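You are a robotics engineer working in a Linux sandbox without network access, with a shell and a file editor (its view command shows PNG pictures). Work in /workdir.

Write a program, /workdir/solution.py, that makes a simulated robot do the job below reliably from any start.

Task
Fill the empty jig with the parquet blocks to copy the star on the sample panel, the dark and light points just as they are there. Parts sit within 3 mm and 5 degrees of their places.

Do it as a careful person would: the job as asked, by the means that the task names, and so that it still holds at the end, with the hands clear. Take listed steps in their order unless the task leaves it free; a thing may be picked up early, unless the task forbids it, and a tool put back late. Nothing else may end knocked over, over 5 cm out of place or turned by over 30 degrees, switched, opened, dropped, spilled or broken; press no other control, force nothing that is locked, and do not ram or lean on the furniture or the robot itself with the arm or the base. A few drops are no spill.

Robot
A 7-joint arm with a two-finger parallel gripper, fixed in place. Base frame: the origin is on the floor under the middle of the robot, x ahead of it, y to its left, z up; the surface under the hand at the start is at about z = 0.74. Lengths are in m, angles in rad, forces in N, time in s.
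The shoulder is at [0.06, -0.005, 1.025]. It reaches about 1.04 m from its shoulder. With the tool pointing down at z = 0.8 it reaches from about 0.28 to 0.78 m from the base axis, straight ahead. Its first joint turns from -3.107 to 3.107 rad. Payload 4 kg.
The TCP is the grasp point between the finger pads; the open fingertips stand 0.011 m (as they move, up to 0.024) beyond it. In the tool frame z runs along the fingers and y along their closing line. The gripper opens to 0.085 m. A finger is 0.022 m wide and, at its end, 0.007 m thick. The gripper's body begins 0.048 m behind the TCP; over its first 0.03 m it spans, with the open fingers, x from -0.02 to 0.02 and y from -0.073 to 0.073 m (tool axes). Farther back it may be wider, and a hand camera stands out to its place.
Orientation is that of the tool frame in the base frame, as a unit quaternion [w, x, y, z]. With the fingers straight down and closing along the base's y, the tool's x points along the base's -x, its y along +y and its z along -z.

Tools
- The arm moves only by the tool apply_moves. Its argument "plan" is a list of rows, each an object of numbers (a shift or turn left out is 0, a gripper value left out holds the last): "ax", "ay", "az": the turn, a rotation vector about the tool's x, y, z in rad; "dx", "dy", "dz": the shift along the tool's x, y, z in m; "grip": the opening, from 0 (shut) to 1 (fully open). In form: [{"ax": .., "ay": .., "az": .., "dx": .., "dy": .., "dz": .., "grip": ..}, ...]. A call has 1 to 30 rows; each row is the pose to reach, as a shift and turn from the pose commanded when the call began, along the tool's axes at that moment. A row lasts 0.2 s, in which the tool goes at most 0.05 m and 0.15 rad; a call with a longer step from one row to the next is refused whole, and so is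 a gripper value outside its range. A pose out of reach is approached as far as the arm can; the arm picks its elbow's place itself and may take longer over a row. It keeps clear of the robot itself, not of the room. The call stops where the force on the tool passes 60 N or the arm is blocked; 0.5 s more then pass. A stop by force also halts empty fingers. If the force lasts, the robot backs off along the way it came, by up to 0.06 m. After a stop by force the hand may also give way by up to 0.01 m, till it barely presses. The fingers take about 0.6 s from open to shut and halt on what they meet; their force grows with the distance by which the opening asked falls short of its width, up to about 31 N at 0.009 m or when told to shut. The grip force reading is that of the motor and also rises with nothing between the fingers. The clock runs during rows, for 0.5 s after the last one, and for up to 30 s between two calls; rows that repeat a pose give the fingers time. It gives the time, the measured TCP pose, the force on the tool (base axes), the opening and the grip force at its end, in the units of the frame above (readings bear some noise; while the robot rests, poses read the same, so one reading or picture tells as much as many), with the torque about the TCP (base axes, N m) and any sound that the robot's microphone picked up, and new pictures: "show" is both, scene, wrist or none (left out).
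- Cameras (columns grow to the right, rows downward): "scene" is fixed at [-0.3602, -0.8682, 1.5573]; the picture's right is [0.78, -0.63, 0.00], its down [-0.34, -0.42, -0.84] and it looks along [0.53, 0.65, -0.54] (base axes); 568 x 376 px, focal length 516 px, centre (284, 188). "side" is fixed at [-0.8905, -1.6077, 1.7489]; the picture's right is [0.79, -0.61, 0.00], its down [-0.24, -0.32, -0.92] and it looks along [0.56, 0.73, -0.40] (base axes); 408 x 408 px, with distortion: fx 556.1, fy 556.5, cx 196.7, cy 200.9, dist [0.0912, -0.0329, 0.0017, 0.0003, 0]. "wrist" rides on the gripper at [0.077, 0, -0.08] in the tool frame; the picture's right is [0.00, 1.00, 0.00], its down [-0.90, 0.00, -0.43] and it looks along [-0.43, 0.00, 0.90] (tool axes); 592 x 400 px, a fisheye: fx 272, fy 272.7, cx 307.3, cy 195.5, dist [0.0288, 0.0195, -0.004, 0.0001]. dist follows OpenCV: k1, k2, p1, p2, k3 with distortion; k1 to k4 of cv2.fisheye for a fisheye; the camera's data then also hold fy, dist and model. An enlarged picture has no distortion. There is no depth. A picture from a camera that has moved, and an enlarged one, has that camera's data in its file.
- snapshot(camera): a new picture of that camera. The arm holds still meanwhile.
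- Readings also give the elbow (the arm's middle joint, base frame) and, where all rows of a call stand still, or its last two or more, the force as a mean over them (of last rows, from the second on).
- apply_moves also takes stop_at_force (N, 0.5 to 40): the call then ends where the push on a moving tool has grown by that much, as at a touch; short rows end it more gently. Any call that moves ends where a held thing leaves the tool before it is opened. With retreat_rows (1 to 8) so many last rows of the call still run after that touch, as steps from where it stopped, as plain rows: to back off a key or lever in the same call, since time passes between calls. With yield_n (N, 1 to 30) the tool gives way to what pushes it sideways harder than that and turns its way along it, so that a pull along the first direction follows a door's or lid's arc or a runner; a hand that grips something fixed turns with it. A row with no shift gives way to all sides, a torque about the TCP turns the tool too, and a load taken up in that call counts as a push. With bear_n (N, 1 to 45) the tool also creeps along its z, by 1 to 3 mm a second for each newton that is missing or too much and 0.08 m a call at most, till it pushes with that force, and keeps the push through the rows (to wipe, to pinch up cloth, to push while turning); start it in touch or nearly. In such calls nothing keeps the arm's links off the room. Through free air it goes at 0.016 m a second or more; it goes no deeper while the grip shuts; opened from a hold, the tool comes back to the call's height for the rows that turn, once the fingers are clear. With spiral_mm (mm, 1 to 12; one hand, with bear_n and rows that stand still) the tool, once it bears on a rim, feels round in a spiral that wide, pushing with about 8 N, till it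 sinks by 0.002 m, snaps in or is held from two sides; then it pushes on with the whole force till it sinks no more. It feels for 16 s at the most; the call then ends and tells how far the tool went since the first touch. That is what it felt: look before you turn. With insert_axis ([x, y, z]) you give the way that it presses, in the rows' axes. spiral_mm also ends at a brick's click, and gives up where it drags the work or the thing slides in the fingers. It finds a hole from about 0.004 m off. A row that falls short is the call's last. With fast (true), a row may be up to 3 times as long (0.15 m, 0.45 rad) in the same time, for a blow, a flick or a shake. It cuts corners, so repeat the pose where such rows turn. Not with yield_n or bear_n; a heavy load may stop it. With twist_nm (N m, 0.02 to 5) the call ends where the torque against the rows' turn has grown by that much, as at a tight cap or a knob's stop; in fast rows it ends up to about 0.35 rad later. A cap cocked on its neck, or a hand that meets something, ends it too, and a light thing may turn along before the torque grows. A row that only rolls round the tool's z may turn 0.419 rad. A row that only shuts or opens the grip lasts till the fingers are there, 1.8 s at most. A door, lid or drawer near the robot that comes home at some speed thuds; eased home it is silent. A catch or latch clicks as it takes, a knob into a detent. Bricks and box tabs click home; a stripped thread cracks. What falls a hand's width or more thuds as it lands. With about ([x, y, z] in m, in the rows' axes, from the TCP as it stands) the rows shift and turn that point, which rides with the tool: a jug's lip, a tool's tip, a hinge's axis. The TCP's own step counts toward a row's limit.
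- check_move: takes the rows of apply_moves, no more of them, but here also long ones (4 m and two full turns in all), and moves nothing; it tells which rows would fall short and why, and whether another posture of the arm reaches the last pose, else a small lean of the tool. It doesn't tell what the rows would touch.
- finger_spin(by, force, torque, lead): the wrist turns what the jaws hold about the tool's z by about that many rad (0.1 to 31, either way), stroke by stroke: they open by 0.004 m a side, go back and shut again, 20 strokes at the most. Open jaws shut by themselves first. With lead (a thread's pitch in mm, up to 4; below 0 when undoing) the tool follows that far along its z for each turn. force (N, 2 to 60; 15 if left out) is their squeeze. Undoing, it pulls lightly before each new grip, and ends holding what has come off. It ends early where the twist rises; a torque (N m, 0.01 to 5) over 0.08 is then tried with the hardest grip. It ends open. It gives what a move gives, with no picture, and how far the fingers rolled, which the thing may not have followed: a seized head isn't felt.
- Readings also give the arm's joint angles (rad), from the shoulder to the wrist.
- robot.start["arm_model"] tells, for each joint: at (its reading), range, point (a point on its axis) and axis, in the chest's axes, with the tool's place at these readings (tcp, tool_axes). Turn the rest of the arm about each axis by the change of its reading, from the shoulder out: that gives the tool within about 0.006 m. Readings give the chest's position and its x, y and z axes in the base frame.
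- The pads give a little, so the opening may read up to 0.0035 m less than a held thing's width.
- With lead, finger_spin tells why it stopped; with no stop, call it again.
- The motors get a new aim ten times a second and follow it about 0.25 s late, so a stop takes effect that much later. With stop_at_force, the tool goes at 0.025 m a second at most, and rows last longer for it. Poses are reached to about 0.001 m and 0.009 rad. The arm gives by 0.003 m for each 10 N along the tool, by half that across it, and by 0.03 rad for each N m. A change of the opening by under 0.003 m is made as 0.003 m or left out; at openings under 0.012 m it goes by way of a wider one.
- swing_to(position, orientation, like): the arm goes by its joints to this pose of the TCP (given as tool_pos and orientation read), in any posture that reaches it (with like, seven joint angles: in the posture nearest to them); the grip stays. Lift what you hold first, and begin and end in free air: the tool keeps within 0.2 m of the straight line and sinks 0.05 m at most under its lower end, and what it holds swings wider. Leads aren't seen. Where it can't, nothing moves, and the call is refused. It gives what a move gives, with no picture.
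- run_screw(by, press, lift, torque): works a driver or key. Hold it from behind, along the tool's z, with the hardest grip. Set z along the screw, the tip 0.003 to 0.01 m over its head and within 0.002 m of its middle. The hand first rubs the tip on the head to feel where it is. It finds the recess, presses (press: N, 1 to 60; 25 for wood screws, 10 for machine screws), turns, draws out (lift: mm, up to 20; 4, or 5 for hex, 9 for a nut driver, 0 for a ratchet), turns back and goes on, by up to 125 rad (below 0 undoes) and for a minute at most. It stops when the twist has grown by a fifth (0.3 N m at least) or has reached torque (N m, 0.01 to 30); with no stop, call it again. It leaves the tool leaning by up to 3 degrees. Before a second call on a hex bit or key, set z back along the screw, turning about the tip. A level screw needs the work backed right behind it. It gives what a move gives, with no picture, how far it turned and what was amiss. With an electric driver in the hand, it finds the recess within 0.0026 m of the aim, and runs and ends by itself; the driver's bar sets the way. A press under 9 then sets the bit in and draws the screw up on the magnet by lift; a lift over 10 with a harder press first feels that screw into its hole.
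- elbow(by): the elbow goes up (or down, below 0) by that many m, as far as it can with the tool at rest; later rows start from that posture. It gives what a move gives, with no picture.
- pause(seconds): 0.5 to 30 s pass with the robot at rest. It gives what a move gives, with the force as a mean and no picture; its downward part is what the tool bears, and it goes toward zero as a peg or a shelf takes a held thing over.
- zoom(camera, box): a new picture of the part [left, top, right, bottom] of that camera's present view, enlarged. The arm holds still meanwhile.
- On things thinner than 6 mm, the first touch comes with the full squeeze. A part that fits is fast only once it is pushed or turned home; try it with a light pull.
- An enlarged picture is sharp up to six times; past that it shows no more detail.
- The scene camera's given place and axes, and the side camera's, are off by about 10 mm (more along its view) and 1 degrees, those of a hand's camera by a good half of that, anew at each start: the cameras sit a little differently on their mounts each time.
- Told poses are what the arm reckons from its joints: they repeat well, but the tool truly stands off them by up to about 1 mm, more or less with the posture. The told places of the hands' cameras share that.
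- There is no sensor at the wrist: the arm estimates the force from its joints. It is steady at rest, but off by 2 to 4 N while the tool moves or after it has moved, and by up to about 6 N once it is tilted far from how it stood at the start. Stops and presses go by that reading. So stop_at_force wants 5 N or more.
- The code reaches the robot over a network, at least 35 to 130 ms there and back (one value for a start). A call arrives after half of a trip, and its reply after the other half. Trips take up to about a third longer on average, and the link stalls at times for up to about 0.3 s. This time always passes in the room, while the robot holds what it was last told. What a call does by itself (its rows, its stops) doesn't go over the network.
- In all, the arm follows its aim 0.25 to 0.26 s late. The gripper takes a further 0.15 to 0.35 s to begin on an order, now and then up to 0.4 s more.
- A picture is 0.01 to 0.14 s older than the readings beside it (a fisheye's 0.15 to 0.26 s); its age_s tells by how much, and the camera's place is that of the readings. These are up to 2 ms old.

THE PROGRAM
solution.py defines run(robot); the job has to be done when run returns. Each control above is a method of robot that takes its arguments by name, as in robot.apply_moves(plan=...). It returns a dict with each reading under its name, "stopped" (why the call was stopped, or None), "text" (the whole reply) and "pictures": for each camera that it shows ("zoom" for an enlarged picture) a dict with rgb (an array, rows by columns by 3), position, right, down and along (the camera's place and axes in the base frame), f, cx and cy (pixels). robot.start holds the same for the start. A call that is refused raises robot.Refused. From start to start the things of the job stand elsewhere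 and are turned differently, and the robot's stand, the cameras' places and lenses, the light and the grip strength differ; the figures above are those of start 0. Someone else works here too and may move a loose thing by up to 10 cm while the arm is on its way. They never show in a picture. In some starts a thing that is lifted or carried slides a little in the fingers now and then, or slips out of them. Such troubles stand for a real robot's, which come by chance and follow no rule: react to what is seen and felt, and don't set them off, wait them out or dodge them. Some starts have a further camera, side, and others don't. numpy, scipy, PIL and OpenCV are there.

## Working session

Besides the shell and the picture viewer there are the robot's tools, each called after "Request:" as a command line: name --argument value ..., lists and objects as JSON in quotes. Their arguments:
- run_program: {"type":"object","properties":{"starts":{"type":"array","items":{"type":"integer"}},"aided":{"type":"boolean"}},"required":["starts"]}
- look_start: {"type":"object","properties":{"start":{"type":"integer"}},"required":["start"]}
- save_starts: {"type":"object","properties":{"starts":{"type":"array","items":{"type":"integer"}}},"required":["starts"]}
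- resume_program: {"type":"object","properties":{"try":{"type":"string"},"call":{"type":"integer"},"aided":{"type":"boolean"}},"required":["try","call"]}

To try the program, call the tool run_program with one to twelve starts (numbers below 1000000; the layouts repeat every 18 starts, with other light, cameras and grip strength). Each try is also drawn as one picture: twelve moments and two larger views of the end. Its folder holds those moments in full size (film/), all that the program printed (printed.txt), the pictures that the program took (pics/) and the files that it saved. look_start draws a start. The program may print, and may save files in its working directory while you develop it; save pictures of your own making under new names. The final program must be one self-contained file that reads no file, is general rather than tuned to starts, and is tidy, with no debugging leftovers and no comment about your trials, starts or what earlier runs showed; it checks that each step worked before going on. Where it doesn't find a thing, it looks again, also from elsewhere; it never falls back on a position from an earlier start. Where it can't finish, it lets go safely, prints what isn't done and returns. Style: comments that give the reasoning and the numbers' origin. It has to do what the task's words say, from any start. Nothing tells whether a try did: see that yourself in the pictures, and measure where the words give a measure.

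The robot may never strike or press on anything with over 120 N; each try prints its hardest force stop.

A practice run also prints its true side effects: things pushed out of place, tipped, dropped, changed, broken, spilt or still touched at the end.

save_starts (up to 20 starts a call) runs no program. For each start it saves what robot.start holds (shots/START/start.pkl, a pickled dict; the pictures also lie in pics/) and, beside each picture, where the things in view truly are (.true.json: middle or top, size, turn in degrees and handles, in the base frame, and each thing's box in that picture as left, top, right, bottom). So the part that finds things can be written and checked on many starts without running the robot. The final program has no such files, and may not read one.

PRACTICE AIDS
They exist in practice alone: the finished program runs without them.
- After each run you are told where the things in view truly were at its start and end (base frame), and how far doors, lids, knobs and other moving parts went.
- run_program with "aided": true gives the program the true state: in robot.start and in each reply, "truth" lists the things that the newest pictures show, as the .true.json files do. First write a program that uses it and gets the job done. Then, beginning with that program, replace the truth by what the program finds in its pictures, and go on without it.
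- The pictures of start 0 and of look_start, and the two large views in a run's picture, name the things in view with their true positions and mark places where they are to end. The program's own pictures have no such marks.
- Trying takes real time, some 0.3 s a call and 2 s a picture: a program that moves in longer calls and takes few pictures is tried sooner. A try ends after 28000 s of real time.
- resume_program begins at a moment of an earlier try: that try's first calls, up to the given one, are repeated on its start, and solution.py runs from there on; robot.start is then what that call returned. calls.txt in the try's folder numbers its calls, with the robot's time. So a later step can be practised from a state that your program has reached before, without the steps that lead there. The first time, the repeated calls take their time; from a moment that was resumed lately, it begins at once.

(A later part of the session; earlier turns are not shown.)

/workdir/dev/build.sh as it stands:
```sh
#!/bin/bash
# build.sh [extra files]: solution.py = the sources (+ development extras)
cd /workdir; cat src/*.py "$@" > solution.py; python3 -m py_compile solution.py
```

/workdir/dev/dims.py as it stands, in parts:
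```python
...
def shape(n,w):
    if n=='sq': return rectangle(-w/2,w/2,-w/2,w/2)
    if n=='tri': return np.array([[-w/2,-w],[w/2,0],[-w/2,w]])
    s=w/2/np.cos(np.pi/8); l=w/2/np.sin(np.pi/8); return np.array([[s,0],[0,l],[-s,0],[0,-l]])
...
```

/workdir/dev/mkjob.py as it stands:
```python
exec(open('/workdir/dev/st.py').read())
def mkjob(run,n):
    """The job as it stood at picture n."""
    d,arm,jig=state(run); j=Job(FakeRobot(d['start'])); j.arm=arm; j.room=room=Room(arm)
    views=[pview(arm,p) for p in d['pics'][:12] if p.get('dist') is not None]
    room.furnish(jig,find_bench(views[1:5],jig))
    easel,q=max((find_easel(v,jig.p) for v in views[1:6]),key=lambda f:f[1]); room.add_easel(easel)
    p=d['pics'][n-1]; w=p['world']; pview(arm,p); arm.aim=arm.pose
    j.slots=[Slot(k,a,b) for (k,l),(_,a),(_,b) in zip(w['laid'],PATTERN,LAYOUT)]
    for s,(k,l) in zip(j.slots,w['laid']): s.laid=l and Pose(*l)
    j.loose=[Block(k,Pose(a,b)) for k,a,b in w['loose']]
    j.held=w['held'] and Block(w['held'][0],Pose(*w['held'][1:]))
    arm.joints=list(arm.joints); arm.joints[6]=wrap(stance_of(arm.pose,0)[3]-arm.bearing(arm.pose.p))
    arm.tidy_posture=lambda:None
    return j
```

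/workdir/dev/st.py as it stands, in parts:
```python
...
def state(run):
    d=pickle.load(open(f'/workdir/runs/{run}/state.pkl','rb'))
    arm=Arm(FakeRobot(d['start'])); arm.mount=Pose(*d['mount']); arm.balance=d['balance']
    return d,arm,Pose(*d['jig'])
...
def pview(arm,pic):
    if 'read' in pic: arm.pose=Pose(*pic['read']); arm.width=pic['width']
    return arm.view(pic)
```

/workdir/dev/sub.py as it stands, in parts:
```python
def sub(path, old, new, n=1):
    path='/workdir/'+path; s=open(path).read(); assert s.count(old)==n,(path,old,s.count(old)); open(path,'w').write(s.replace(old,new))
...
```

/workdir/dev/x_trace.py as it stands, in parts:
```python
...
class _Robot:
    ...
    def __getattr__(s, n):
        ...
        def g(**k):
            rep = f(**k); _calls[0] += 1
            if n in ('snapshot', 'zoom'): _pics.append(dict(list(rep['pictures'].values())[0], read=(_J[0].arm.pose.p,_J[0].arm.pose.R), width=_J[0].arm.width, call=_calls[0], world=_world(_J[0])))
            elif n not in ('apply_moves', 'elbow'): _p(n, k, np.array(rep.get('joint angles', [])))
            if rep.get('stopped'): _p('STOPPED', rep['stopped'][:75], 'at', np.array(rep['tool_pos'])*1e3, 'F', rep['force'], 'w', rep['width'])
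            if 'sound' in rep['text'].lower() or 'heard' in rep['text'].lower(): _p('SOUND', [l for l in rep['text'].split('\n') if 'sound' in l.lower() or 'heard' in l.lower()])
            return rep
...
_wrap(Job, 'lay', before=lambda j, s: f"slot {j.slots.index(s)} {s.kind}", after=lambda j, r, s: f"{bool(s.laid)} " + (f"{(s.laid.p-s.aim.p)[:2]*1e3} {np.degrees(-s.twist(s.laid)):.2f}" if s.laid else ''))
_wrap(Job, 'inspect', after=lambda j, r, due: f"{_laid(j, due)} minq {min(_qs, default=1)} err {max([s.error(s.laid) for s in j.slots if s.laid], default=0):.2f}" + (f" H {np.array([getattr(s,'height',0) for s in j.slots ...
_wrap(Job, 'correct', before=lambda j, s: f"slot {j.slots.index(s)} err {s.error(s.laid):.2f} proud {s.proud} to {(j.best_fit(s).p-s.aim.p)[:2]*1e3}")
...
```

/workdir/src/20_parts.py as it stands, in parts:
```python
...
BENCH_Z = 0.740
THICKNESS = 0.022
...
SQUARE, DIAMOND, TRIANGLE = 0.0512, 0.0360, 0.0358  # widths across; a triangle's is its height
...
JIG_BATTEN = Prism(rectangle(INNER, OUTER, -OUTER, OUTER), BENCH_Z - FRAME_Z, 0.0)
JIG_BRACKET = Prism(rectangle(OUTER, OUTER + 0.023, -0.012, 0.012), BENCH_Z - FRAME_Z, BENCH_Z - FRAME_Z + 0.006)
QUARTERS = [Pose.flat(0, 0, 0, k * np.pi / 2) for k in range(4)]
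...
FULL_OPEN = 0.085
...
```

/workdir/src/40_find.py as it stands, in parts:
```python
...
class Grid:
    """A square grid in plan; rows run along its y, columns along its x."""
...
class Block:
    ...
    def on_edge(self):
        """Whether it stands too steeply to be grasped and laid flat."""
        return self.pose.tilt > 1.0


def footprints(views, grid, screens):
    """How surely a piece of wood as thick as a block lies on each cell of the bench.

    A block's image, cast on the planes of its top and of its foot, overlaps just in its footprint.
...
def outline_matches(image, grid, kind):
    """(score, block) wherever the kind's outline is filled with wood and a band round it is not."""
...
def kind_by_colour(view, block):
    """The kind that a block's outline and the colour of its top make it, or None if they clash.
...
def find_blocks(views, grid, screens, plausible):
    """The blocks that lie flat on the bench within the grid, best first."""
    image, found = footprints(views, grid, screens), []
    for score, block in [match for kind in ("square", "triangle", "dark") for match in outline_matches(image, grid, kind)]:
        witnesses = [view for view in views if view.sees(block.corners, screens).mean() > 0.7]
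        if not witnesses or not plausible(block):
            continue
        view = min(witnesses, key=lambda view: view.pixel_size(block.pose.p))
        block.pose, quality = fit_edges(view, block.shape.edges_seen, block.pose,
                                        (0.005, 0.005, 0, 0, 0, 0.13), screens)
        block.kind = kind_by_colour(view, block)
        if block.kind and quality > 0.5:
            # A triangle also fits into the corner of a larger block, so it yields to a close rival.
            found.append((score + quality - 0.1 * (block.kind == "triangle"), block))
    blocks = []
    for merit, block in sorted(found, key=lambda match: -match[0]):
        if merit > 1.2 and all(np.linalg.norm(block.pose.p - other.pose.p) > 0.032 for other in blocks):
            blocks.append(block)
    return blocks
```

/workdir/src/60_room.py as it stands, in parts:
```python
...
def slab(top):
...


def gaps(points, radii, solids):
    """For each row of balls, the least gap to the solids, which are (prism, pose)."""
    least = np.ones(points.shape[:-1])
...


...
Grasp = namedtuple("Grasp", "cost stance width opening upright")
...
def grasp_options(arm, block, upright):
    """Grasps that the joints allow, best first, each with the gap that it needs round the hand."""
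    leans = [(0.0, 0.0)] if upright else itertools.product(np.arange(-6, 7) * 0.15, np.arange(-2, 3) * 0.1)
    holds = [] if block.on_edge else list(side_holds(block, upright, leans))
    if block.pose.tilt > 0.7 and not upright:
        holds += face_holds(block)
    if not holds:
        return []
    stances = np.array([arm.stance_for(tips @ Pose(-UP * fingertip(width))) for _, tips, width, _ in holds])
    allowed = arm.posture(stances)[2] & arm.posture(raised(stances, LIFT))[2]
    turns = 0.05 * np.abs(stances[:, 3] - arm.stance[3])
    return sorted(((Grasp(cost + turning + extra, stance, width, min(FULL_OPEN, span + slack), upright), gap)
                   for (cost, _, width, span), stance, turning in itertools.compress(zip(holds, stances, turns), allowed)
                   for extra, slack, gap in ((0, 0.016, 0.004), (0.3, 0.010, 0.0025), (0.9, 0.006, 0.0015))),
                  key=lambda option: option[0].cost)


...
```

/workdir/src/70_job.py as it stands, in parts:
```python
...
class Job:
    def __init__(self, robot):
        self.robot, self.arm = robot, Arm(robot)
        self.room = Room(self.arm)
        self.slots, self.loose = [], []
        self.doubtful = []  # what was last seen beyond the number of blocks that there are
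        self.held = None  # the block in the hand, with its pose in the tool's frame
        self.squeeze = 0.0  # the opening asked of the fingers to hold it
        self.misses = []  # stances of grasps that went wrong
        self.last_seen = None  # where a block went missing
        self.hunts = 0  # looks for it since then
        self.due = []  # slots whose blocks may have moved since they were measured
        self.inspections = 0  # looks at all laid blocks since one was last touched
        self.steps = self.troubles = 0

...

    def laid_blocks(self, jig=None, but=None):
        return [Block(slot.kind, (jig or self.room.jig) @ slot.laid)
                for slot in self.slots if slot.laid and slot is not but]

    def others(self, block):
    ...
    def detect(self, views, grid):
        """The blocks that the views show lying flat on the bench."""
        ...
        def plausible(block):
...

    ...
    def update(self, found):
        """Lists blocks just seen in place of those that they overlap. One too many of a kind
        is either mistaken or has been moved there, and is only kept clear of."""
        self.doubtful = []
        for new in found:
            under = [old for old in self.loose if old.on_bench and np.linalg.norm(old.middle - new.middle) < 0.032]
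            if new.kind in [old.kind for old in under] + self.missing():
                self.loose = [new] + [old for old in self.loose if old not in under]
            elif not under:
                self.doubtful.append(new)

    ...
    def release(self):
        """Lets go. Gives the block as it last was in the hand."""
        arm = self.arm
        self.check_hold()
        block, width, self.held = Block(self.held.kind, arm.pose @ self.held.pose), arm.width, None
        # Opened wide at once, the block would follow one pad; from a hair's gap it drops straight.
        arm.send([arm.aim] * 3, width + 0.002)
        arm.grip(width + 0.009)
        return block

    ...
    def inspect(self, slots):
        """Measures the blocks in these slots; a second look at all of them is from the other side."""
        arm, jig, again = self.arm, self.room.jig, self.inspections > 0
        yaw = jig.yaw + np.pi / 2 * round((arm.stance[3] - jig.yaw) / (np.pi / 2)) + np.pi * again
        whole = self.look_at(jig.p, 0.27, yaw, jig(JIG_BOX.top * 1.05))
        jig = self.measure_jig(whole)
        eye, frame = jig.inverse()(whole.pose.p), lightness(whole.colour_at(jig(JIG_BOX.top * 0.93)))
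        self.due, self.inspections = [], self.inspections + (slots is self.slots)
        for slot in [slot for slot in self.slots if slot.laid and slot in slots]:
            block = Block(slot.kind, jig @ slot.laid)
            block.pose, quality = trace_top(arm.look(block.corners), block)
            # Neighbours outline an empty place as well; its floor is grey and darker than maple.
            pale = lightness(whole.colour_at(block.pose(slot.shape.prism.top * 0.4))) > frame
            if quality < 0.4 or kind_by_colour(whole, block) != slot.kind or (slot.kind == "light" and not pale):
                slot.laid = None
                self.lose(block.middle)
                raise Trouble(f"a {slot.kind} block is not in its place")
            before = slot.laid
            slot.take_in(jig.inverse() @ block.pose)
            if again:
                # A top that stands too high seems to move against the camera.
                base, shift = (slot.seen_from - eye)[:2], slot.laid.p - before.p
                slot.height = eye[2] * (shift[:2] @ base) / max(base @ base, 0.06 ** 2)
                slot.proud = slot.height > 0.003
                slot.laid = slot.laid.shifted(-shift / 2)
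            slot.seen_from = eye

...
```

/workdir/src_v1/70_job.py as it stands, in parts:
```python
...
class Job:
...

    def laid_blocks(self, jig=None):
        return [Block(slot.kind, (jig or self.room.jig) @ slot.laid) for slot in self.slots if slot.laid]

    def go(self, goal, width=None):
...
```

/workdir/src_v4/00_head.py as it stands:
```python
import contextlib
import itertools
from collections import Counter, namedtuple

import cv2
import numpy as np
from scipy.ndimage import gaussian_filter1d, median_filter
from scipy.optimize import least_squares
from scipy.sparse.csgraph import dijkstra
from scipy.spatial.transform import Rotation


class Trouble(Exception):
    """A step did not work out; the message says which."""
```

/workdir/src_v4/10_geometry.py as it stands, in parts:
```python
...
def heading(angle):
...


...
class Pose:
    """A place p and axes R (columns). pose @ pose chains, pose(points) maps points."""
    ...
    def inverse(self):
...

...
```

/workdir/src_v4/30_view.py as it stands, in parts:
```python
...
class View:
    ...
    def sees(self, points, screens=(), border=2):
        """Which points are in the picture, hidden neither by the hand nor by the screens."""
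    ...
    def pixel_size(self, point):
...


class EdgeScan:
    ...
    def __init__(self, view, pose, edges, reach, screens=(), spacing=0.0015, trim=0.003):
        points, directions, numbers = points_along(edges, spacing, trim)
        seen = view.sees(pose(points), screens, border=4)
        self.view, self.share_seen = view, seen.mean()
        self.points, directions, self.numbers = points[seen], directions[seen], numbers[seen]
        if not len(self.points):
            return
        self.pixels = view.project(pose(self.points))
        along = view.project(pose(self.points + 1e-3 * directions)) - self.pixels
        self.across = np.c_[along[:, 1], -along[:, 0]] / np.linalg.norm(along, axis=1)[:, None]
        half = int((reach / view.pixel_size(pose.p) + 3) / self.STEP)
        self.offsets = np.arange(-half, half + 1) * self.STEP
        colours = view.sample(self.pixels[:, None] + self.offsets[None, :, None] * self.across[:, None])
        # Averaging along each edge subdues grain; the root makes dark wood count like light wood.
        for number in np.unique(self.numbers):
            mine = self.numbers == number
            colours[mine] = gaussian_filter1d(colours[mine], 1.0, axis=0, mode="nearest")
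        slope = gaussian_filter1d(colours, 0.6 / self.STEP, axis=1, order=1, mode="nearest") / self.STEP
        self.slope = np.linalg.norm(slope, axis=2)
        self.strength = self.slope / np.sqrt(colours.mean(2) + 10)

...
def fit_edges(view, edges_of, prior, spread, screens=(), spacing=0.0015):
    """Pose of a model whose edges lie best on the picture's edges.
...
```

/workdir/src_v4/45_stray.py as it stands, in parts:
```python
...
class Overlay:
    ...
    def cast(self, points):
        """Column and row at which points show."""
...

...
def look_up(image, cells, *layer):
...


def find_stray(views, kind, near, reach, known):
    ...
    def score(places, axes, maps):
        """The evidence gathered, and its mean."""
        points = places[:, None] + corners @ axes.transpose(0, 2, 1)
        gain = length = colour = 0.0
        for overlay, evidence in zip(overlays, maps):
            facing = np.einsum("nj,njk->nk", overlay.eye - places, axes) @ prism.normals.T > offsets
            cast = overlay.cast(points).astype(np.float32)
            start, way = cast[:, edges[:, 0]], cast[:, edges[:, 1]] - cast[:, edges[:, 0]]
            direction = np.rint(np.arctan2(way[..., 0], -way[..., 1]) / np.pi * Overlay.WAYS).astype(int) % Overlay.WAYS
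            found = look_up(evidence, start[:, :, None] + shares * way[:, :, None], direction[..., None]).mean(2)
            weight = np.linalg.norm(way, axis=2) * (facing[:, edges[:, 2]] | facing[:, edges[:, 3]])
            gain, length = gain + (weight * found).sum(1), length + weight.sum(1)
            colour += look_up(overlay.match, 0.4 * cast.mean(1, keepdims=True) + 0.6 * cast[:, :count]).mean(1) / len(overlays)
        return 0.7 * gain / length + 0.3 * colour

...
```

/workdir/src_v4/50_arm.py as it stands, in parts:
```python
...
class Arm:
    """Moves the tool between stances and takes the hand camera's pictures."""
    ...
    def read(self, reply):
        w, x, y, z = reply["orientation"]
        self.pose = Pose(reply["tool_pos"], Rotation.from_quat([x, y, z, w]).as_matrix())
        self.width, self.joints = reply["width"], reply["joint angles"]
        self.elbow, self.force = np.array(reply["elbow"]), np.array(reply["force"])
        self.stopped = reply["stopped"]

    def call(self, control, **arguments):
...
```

```bash
cd /workdir && sed -n 120,162p runs/021_start11/trace.txt | cut -c1-220; sed -n 310,320p runs/021_start11/trace.txt | cut -c1-200; cat dev/st.py
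```

```text
[218|p52] measure_jig < q0.99 [-0.39  0.4  -0.21  0.69 -0.45 -0.12]
[219|p53] inspect < 3:(-0.3,0.2,-0.1) minq 1.0 err 0.48
[221|p54] look_again < triangle@[-114.66  362.22] -> 0.5 n=9 
[221|p54] take > triangle@[-114.31  362.59] c0.30 upFalse st[ 0.13  0.44  0.77 -0.2   0.06  0.29] open52
[222|p54] settle < True miss [ 0.14  0.36 -0.55] F[-1.   0.  -0.3]
[224|p54] grip < 23.5 35.5
[226|p54] take < w35.5 held [-0.97  0.   13.56] y-90.00 t17.19
[231|p54] grip < 44.5 44.5
[232|p54] park < triangle@[-100.  300.] []
[234|p54] grip < 51.8 51.7
[235|p55] look_again < triangle@[-100.  300.] -> 1.4 n=9 
[235|p55] take > triangle@[-101.02  299.02] c0.00 upTrue st[ 0.18  0.4   0.78 -0.2   0.   -0.  ] open52
[236|p55] settle < True miss [-0.08  0.02 -0.02] F[-0.4  0.1  0. ]
[237|p55] STOPPED stopped in row 6: the force on the tool changed by as much as was asked; th at [179.  404.1 782.3] F [-0.6, -0.1, 1.1] w 0.0517
[237|p55] step TROUBLE the fingers did not get hold of the triangle block
[238|p55] hunt > 0 ['triangle'] [-101.02  299.02]
[240|p55] grip < 85.0 85.1
[245|p58] find_stray < 0.88 triangle@[-101.04  300.26] z766.0 t6.0
[248|p59] measure_stray < q0.0 triangle@[-101.1   299.88] z765.1 t1.5
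[248|p59] adopt < False
[248|p59] hunt < [] n=9
[250|p60] measure_stray < q0.0 triangle@[-101.68  299.84] z764.3 t0.7
[250|p60] look_again < triangle@[-101.1   299.88] z765.1 t1.5 -> 1.0 n=9 
[252|p61] measure_stray < q0.83 triangle@[-100.84  300.01]
[252|p61] look_again < triangle@[-101.68  299.84] z764.3 t0.7 -> 1.3 n=9 
[252|p61] take > triangle@[-100.84  300.01] c0.00 upTrue st[ 0.18  0.4   0.78  2.94 -0.01 -0.  ] open52
[253|p61] settle < True miss [-0.27  0.22  0.19] F[-0.4  1.  -0.2]
[254|p61] STOPPED stopped in row 6: the force on the tool changed by as much as was asked; th at [178.8 405.2 782.1] F [-1.6, -0.5, 0.8] w 0.0524
[254|p61] step TROUBLE the fingers did not get hold of the triangle block
[255|p61] hunt > 0 ['triangle'] [-100.93  299.92]
[257|p61] grip < 85.0 85.1
[262|p64] hunt < [] n=9
[264|p65] measure_jig < q0.99 [-0.28  0.7  -0.21  0.51 -0.43  0.26]
[271|p72] inspect < 0:(-0.2,-0.6,0.1) 1:(0.4,-0.8,0.1) 2:(0.5,-0.2,-0.3) 3:(-0.2,-0.2,-0.1) 5:(-0.0,-1.0,-0.0) 6:(0.7,0.3,-0.5) 7:(1.5,-0.3,0.1) minq 1.0 err 0.62
[273|p73] look_again < triangle@[-101.6   298.88] -> 0.9 n=9 ['light@[-150.32  308.22]']
[273|p73] take > triangle@[-100.66  298.96] c0.74 upFalse st[ 0.16  0.41  0.77  0.59  0.   -0.  ] open60
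[274|p73] grip < 59.9 60.4
[275|p73] settle < True miss [-0.14  0.21 -0.02] F[-0.2  0.8 -0.4]
[277|p73] grip < 37.5 49.6
[279|p73] take < w49.6 held [ 9.48 12.3  11.68] y-45.00 t0.00
[284|p73] grip < 58.6 58.3
[285|p73] park < triangle@[-80. 180.] []
[287|p74] look_again < triangle@[-80. 180.] -> 0.5 n=9 
[548|p149] grip < 85.0 85.1
[549|p150] measure_jig < q0.98 [-0.44 -0.03 -0.14  0.86  0.28 -0.34]
[550|p151] inspect < 15:(0.0,0.1,0.6) minq 0.82 err 0.54
[552|p152] look_again < light@[-179.29  258.42] -> None n=2 ['triangle@[-148.92  299.3 ]']
[552|p152] hunt > 0 ['light'] [-179.29  258.42]
[554|p152] grip < 85.0 85.1
[559|p155] hunt < [] n=3
[561|p156] measure_jig < q0.99 [ 0.02 -0.32 -0.27  0.48  0.47 -0.06]
[574|p169] inspect < 0:(-0.1,-0.6,-0.1) 1:(0.6,-0.4,-0.1) 2:(0.6,0.2,-0.0) 3:(-0.3,0.7,0.2) 4:(-0.4,0.4,-0.0) 5:(0.2,-0.5,-0.1) 6:(0.6,-0.1,0.0) 7:(1.5,0.3,0.0) 9:(-0.7,0.6,-0.6) 11:(-0.4,1.2,0.7) 12:
[576|p170] look_again < light@[-149.77  307.63] -> 1.3 n=3 
[576|p170] take > light@[-150.41  308.72] c0.00 upTrue st[ 0.14  0.38  0.78  3.29  0.   -0.  ] open52
exec(open('/workdir/dev/lib.py').read())
np.set_printoptions(precision=2,suppress=True,linewidth=200)
def state(run):
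    d=pickle.load(open(f'/workdir/runs/{run}/state.pkl','rb'))
    arm=Arm(FakeRobot(d['start'])); arm.mount=Pose(*d['mount']); arm.balance=d['balance']
    return d,arm,Pose(*d['jig'])
def big(v,sc): return cv2.resize(bgr(v),None,fx=sc,fy=sc,interpolation=cv2.INTER_CUBIC)
def alledges(prism): return list(zip(prism.top,np.roll(prism.top,-1,0)))+list(zip(prism.foot,np.roll(prism.foot,-1,0)))+list(zip(prism.top,prism.foot))
def pview(arm,pic):
    if 'read' in pic: arm.pose=Pose(*pic['read']); arm.width=pic['width']
    return arm.view(pic)
```

```bash
cd /workdir && python3 dev/t_det.py 021_start11 -100,300 54 55 57,58,59 62,63,64 73 152
```

```text
views [54]
   triangle [-114.1   362.24] 0.95 q 0.81 triangle
   dark [-109.86  360.82] 0.67 q 0.43 None
   dark [-114.09  367.89] 0.68 q 0.61 None
  => [('dark', array([ 42.48, 349.74])), ('light', array([-179.28,  258.42])), ('triangle', array([-114.29,  362.58]))]
views [55]
   square [-90.1  304.24] 0.56 q 0.61 square
   triangle [-101.41  301.42] 0.93 q 1.0 triangle
   dark [-101.41  304.24] 0.67 q 0.61 None
   dark [-95.76 298.58] 0.67 q 0.42 None
  => [('dark', array([ 42.49, 349.27])), ('triangle', array([-101.02,  299.02]))]
views [57, 58, 59]
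   square [-153.73  311.35] 0.6 q 0.32 square
   square [-88.68 308.48] 0.54 q 0.63 None
   triangle [-142.43  300.03] 0.76 q 0.86 triangle
   triangle [-153.73  319.84] 0.76 q 0.51 triangle
   triangle [-101.41  301.42] 0.95 q 0.67 triangle
   dark [-150.91  308.52] 0.89 q 1.0 light
   dark [-95.76 298.58] 0.66 q 0.6 None
  => [('light', array([-150.14,  307.34])), ('dark', array([ 43.39, 349.35])), ('dark', array([ -0.37, 234.04])), ('triangle', array([-100.9 ,  299.31]))]
views [62, 63, 64]
   square [-153.73  311.35] 0.59 q 0.43 square
   square [-90.1  307.06] 0.58 q 0.71 square
   triangle [-142.43  300.03] 0.75 q 0.5 triangle
   triangle [-153.73  319.84] 0.77 q 0.87 triangle
   triangle [-101.41  301.42] 0.93 q 1.0 triangle
   dark [-150.91  308.52] 0.88 q 0.79 light
   dark [-97.17 300.  ] 0.68 q 0.59 None
  => [('dark', array([ -0.23, 234.48])), ('triangle', array([-101.62,  298.9 ])), ('dark', array([ 43.81, 349.36])), ('light', array([-150.35,  308.87]))]
views [73]
   square [-156.56  314.18] 0.57 q 0.31 None
   square [-146.66  307.1 ] 0.53 q 0.41 square
   square [-97.17 308.48] 0.49 q 0.33 None
   triangle [-149.5   298.62] 0.69 q 0.72 triangle
   triangle [-153.73  319.84] 0.76 q 0.59 triangle
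   triangle [-100.    297.17] 0.88 q 1.0 triangle
   dark [-152.32  309.94] 0.88 q 1.0 light
   dark [-92.93 301.41] 0.62 q 0.31 None
  => [('light', array([-150.32,  308.21])), ('triangle', array([-100.65,  298.95]))]
views [152]
   square [-141.01  301.44] 0.48 q 0.24 square
   triangle [-146.67  295.79] 0.84 q 0.9 triangle
   dark [-145.25  302.86] 0.63 no witness
  => [('triangle', array([-148.93,  299.3 ]))]
```

```bash
cd /workdir && cp -r src src_v5 && cat dev/lib.py | head -40 && cat > dev/t_reg.py <<'E'
exec(open('/workdir/dev/mkjob.py').read())
import time
out={}
for f in sorted(glob.glob('/workdir/runs/0*_start*/state.pkl')):
    run=f.split('/')[-2]
    if int(run[:3])<14 or run[:3]=='020': continue
    j=mkjob(run,12); j.loose=[]; d=state(run)[0]
    views=[pview(j.arm,p) for p in d['pics'][1:5]+d['pics'][6:12]]
    t=time.time(); found=j.detect(views,Grid(j.room.jig.p,0.6,0.0025,j.room.jig.yaw))
    out[run]=[(b.kind,*j.room.jig.inverse()(b.pose.p)[:2]*1e3) for b in found]
    print(run.ljust(12),len(found),''.join(sorted(b.kind[0] for b in found)),round(time.time()-t,1),flush=True)
pickle.dump(out,open(sys.argv[1],'wb'))
E
dev/build.sh; timeout 560 python3 dev/t_reg.py /tmp/reg_old.pkl
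```

```text
import glob,pickle,sys,json,time
sys.path.insert(0,'/workdir/dev'); from mont import mont
for f in sorted(glob.glob('/workdir/src/*.py')): exec(compile(open(f).read(),f,'exec'))
def truth(s):
    th={}
    for f in glob.glob(f'/workdir/shots/{s%18}/pics/*.true.json'):
        for t in json.load(open(f))['things']: th[(t['name'],tuple(t['centre']))]=t
    out=[]
    for t in th.values():
        k={'oak square':'square','oak triangle':'triangle','walnut diamond':'dark','maple diamond':'light'}[t['name']]
        out.append((k,Pose.flat(*t['centre'][:2],0.762,np.radians(t['yaw']+(90 if k in('dark','light') else 0)))))
    return out
def bgr(v): return np.ascontiguousarray(v.rgb[:,:,::-1].clip(0,255).astype(np.uint8))
def draw(im,v,prism,pose,col=(0,255,0),tops=False):
    for a,b in prism.edges_seen(pose.inverse()(v.pose.p),tops):
        u=v.project(pose(np.linspace(a,b,8)))
        if np.abs(u).max()<3000: cv2.polylines(im,[(u*16).round().astype(np.int32)],False,col,1,cv2.LINE_AA,4)
def surveys():
    out={}
    for f in glob.glob('/workdir/runs/00[678]_start*/survey.pkl'):
        s=int(f.split('start')[1].split('/')[0]); out[s]=f
    return dict(sorted(out.items()))
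class FakeRobot:
    def __init__(s,start): s.start=start
def draw(im,v,prism,pose,col=(0,255,0),sc=1,feet=True):
    ed=prism.edges_seen(pose.inverse()(v.pose.p),1e-9) if feet else list(zip(prism.top,np.roll(prism.top,-1,0)))
    draw_edges(im,v,ed,pose,col,sc)
def draw_edges(im,v,ed,pose,col=(0,255,0),sc=1):
    for a,b in ed:
        u=(v.project(pose(np.linspace(a,b,8)))+0.5)*sc-0.5
        if np.abs(u).max()<3000*sc: cv2.polylines(im,[(u*16).round().astype(np.int32)],False,col,1,cv2.LINE_AA,4)
014_start22  16 ddddllllsssstttt 9.3
014_start23  16 ddddllllsssstttt 8.9
014_start24  16 ddddllllsssstttt 9.0
014_start25  16 ddddllllsssstttt 8.3
015_start22  16 ddddllllsssstttt 8.4
015_start23  16 ddddllllsssstttt 8.9
015_start27  16 ddddllllsssstttt 9.6
015_start28  16 ddddllllsssstttt 8.9
016_start0   16 ddddllllsssstttt 9.4
016_start1   16 ddddllllsssstttt 8.7
016_start2   16 ddddllllsssstttt 8.7
016_start3   16 ddddllllsssstttt 8.9
017_start0   16 ddddllllsssstttt 9.9
017_start2   16 ddddllllsssstttt 8.2
017_start4   16 ddddllllsssstttt 7.7
017_start6   16 ddddllllsssstttt 9.3
018_start11  16 ddddllllsssstttt 10.7
018_start12  16 ddddllllsssstttt 8.4
018_start7   16 ddddllllsssstttt 8.0
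018_start8   16 ddddllllsssstttt 9.9
019_start11  16 ddddllllsssstttt 10.7
019_start13  16 ddddllllsssstttt 9.8
019_start7   16 ddddllllsssstttt 10.0
019_start8   16 ddddllllsssstttt 10.3
021_start10  16 ddddllllsssstttt 9.5
021_start11  16 ddddllllsssstttt 8.4
021_start14  16 ddddllllsssstttt 9.2
021_start3   16 ddddllllsssstttt 11.4
```

```bash
cd /workdir && cat > /tmp/e.py <<'E'
exec(open('/workdir/dev/sub.py').read())
sub('src/40_find.py','''    image, found = footprints(views, grid, screens), []
    for score, block in [match for kind in ("square", "triangle", "dark") for match in outline_matches(image, grid, kind)]:
        witnesses = [view for view in views if view.sees(block.corners, screens).mean() > 0.7]
        if not witnesses or not plausible(block):
            continue
        view = min(witnesses, key=lambda view: view.pixel_size(block.pose.p))
        block.pose, quality = fit_edges(view, block.shape.edges_seen, block.pose,
                                        (0.005, 0.005, 0, 0, 0, 0.13), screens)
        block.kind = kind_by_colour(view, block)
''','''    image, found = footprints(views, grid, screens), []
    matches = [match for kind in ("square", "triangle", "dark") for match in outline_matches(image, grid, kind)]
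    for score, block in matches:
        witnesses = [view for view in views if view.sees(block.corners, screens).mean() > 0.7]
        if not witnesses or not plausible(block):
            continue
        # In one light or another a wall blurs into the top, so a good match gets a second view.
        witnesses = sorted(witnesses, key=lambda view: view.pixel_size(block.pose.p))[:1 + (score > 0.8)]
        fits = [(*fit_edges(view, block.shape.edges_seen, block.pose, (0.005, 0.005, 0, 0, 0, 0.13), screens), view)
                for view in witnesses]
        block.pose, quality, view = fits[0] if fits[0][1] > 0.8 else max(fits, key=lambda fit: fit[1])
        block.kind = kind_by_colour(view, block)
''')
sub('src/40_find.py','''        if merit > 1.2 and all(np.linalg.norm(block.pose.p - other.pose.p) > 0.032 for other in blocks):''',
'''        if merit > 1.2 and not any(block.overlaps(other) for other in blocks):''')
sub('src/40_find.py','''        return self.pose.tilt > 1.0
''','''        return self.pose.tilt > 1.0

    def overlaps(self, other):
        """Whether the two cannot both be there: side by side, their middles are 36 mm apart at least."""
        return np.linalg.norm(self.middle - other.middle) < 0.032
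''')
sub('src/70_job.py','''        self.doubtful = []
        for new in found:
            under = [old for old in self.loose if old.on_bench and np.linalg.norm(old.middle - new.middle) < 0.032]
''','''        for new in found:
            self.doubtful = [old for old in self.doubtful if not old.overlaps(new)]
            under = [old for old in self.loose if old.on_bench and old.overlaps(new)]
''')
sub('src/70_job.py','''        self.doubtful = []  # what was last seen beyond the number of blocks that there are
''','''        self.doubtful = []  # what was seen, since a block was last let go, beyond the sixteen
''')
sub('src/70_job.py','''        block, width, self.held = Block(self.held.kind, arm.pose @ self.held.pose), arm.width, None
''','''        block, width = Block(self.held.kind, arm.pose @ self.held.pose), arm.width
        self.held, self.doubtful = None, []
''')
sub('src/70_job.py','''                slot.height = eye[2] * (shift[:2] @ base) / max(base @ base, 0.06 ** 2)
                slot.proud = slot.height > 0.003
''','''                slot.proud = eye[2] * (shift[:2] @ base) / max(base @ base, 0.06 ** 2) > 0.003
''')
sub('src/30_view.py','self.view, self.share_seen = view, seen.mean()','self.view = view')
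sub('src/50_arm.py','''        self.width, self.joints = reply["width"], reply["joint angles"]
        self.elbow, self.force = np.array(reply["elbow"]), np.array(reply["force"])
        self.stopped = reply["stopped"]
''','''        self.width, self.joints = reply["width"], reply["joint angles"]
        self.elbow, self.stopped = np.array(reply["elbow"]), reply["stopped"]
''')
sub('dev/x_trace.py','''            rep = f(**k); _calls[0] += 1
''','''            rep = f(**k); _calls[0] += 1
            if 'force' in rep: Arm.force = np.array(rep['force'])
''')
sub('dev/x_trace.py',''' + (f" H {np.array([getattr(s,'height',0) for s in j.slots])*1e3}" if j.inspections > 1 else ''))''',''' + f" proud {[i for i, s in enumerate(j.slots) if s.proud]}")''')
E
python3 /tmp/e.py && dev/build.sh && python3 dev/lint.py; awk 'length>120 {print FILENAME": "FNR": "$0}' src/*.py; timeout 500 python3 dev/t_reg.py /tmp/reg_new.pkl | awk '{print $2,$3}' | sort | uniq -c
```

```text
unused local eye in edges_seen
unused local pixel in edges_seen
unused local pixel in edges_facing
unused local size in star_places
unused local tip in finger_balls
unused local side in finger_balls
unused local pose in gradient
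unused local ridge in find_jig
unused local mount in misses
unused local jig in misses
unused local eye in star_edges
unused local pixel in star_edges
unused local top in star_edges
unused local view in find_easel
unused local panel in read_points
unused local both in find_bench
unused local image in genexpr
unused local mat in footprints
unused local tops in outline_matches
unused local image in find_blocks
unused local root in __init__
unused local unit in __init__
unused local mask in distances
unused local turns in viewpoints
unused local outward in viewpoints
unused local jig in laid_blocks
unused local but in laid_blocks
unused local block in others
unused local turn_by in bench_views
unused local yaw in look_round
unused local way in look_round
unused local tip in drag
unused local at_hand in step
unused globals ['run']
unknown attrs set() unused attrs set()
long lines [249, 862, 886, 1103, 1230, 1245, 1308]
src/20_parts.py: 46:                     [(angle, DIAMOND, by * heading(angle + np.pi / 2)[:2]) for angle in faces for by in (0.007, -0.007)])
src/45_stray.py: 74:             colour += look_up(overlay.match, 0.4 * cast.mean(1, keepdims=True) + 0.6 * cast[:, :count]).mean(1) / len(overlays)
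src/45_stray.py: 98:     for keep, blur in ((400, 0.004), (300, 0.003), (150, 0.0025), (80, 0.002), (40, 0.0015), (20, 0.001), (8, 0.001), (3, 0.001)):
src/60_room.py: 34:         self.low = [slab(BENCH_Z)] + [(part, jig @ quarter) for part in (JIG_BATTEN, JIG_BRACKET) for quarter in QUARTERS]
src/60_room.py: 161:         yield abs(pitch) + 60 * abs(short - 0.007), Pose(block.middle - short * axes[:, 2], axes), THICKNESS, THICKNESS + 0.002
src/60_room.py: 176:                    for (cost, _, width, span), stance, turning in itertools.compress(zip(holds, stances, turns), allowed)
src/70_job.py: 49:         return gaps(pose(self.shape.rim)[:, None], 0, [(other.shape.prism, other.laid or other.aim) for other in others])
     28 16 ddddllllsssstttt
```

```bash
cd /workdir && grep -n "but=\|laid_blocks(" src/*.py; cat > /tmp/e.py <<'E'
exec(open('/workdir/dev/sub.py').read())
sub('src/20_parts.py','''                    [(angle, DIAMOND, by * heading(angle + np.pi / 2)[:2]) for angle in faces for by in (0.007, -0.007)])
''','''                    [(angle, DIAMOND, by * heading(angle + np.pi / 2)[:2])
                     for angle in faces for by in (0.007, -0.007)])
''')
sub('src/45_stray.py','''            colour += look_up(overlay.match, 0.4 * cast.mean(1, keepdims=True) + 0.6 * cast[:, :count]).mean(1) / len(overlays)
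        return 0.7 * gain / length + 0.3 * colour
''','''            colour += look_up(overlay.match, 0.4 * cast.mean(1, keepdims=True) + 0.6 * cast[:, :count]).mean(1)
        return 0.7 * gain / length + 0.3 * colour / len(overlays)
''')
sub('src/45_stray.py','''        """The evidence gathered, and its mean."""
''','''        """How well the edges on view and the colour agree with each pose."""
''')
sub('src/45_stray.py','''    for keep, blur in ((400, 0.004), (300, 0.003), (150, 0.0025), (80, 0.002), (40, 0.0015), (20, 0.001), (8, 0.001), (3, 0.001)):
''','''    for keep, blur in zip((400, 300, 150, 80, 40, 20, 8, 3), np.array([4, 3, 2.5, 2, 1.5, 1, 1, 1]) / 1000):
''')
sub('src/60_room.py','''        self.low = [slab(BENCH_Z)] + [(part, jig @ quarter) for part in (JIG_BATTEN, JIG_BRACKET) for quarter in QUARTERS]
''','''        self.low = [slab(BENCH_Z)]
        self.low += [(part, jig @ quarter) for part in (JIG_BATTEN, JIG_BRACKET) for quarter in QUARTERS]
''')
sub('src/60_room.py','''        yield abs(pitch) + 60 * abs(short - 0.007), Pose(block.middle - short * axes[:, 2], axes), THICKNESS, THICKNESS + 0.002
''','''        tips = Pose(block.middle - short * axes[:, 2], axes)
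        yield abs(pitch) + 60 * abs(short - 0.007), tips, THICKNESS, THICKNESS + 0.002
''')
sub('src/60_room.py','''    return sorted(((Grasp(cost + turning + extra, stance, width, min(FULL_OPEN, span + slack), upright), gap)
                   for (cost, _, width, span), stance, turning in itertools.compress(zip(holds, stances, turns), allowed)
                   for extra, slack, gap in ((0, 0.016, 0.004), (0.3, 0.010, 0.0025), (0.9, 0.006, 0.0015))),
                  key=lambda option: option[0].cost)
''','''    options = [(Grasp(cost + turning + extra, stance, width, min(FULL_OPEN, span + slack), upright), gap)
               for (cost, _, width, span), stance, turning in itertools.compress(zip(holds, stances, turns), allowed)
               for extra, slack, gap in ((0, 0.016, 0.004), (0.3, 0.010, 0.0025), (0.9, 0.006, 0.0015))]
    return sorted(options, key=lambda option: option[0].cost)
''')
sub('src/70_job.py','''        return gaps(pose(self.shape.rim)[:, None], 0, [(other.shape.prism, other.laid or other.aim) for other in others])
''','''        solids = [(other.shape.prism, other.laid or other.aim) for other in others]
        return gaps(pose(self.shape.rim)[:, None], 0, solids)
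''')
sub('src/70_job.py','''    def laid_blocks(self, jig=None, but=None):
        return [Block(slot.kind, (jig or self.room.jig) @ slot.laid)
                for slot in self.slots if slot.laid and slot is not but]
''','''    def laid_blocks(self, jig=None):
        return [Block(slot.kind, (jig or self.room.jig) @ slot.laid) for slot in self.slots if slot.laid]
''')
s=open('/workdir/src/00_head.py').read()
open('/workdir/src/00_head.py','w').write('''"""Fills the jig with the sixteen parquet blocks so that they copy the star on the sample panel.

1. Survey. Pictures of the jig from all sides give its pose and the hand camera's true mount.
   The sample is read for its dark and light points, and the blocks are found on the bench.
2. Lay. Each block is looked at again from just above, taken by its sides, measured in the
   hand and lowered by touch: first the squares and triangles, then the diamonds between them.
3. Check. Each laid block is measured, and corrected if need be; in the end all are, twice.

A block that was moved or has slipped is searched for and taken up again, however it lies.
Lengths are in m and angles in rad, in the base frame unless another is named.
"""

'''+s)
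E
python3 /tmp/e.py && dev/build.sh && python3 dev/lint.py | tail -3 && dev/build.sh dev/x_trace.py
```

```text
src/70_job.py:69:    def laid_blocks(self, jig=None, but=None):
src/70_job.py:74:        return [other for other in self.loose + self.doubtful + self.laid_blocks() if other is not block]
src/70_job.py:233:        known = Counter(block.kind for block in self.loose + self.laid_blocks())
src/70_job.py:256:            known = solids_of(self.loose + self.laid_blocks()) + self.room.low[1:] + [(JIG_FLOOR, jig)]
src/70_job.py:456:        blocks = self.laid_blocks() + self.loose
src/70_job.py:516:            went_in = (self.measure_held(solids_of(self.laid_blocks(jig)))
unused globals ['run']
unknown attrs set() unused attrs set()
long lines []
```

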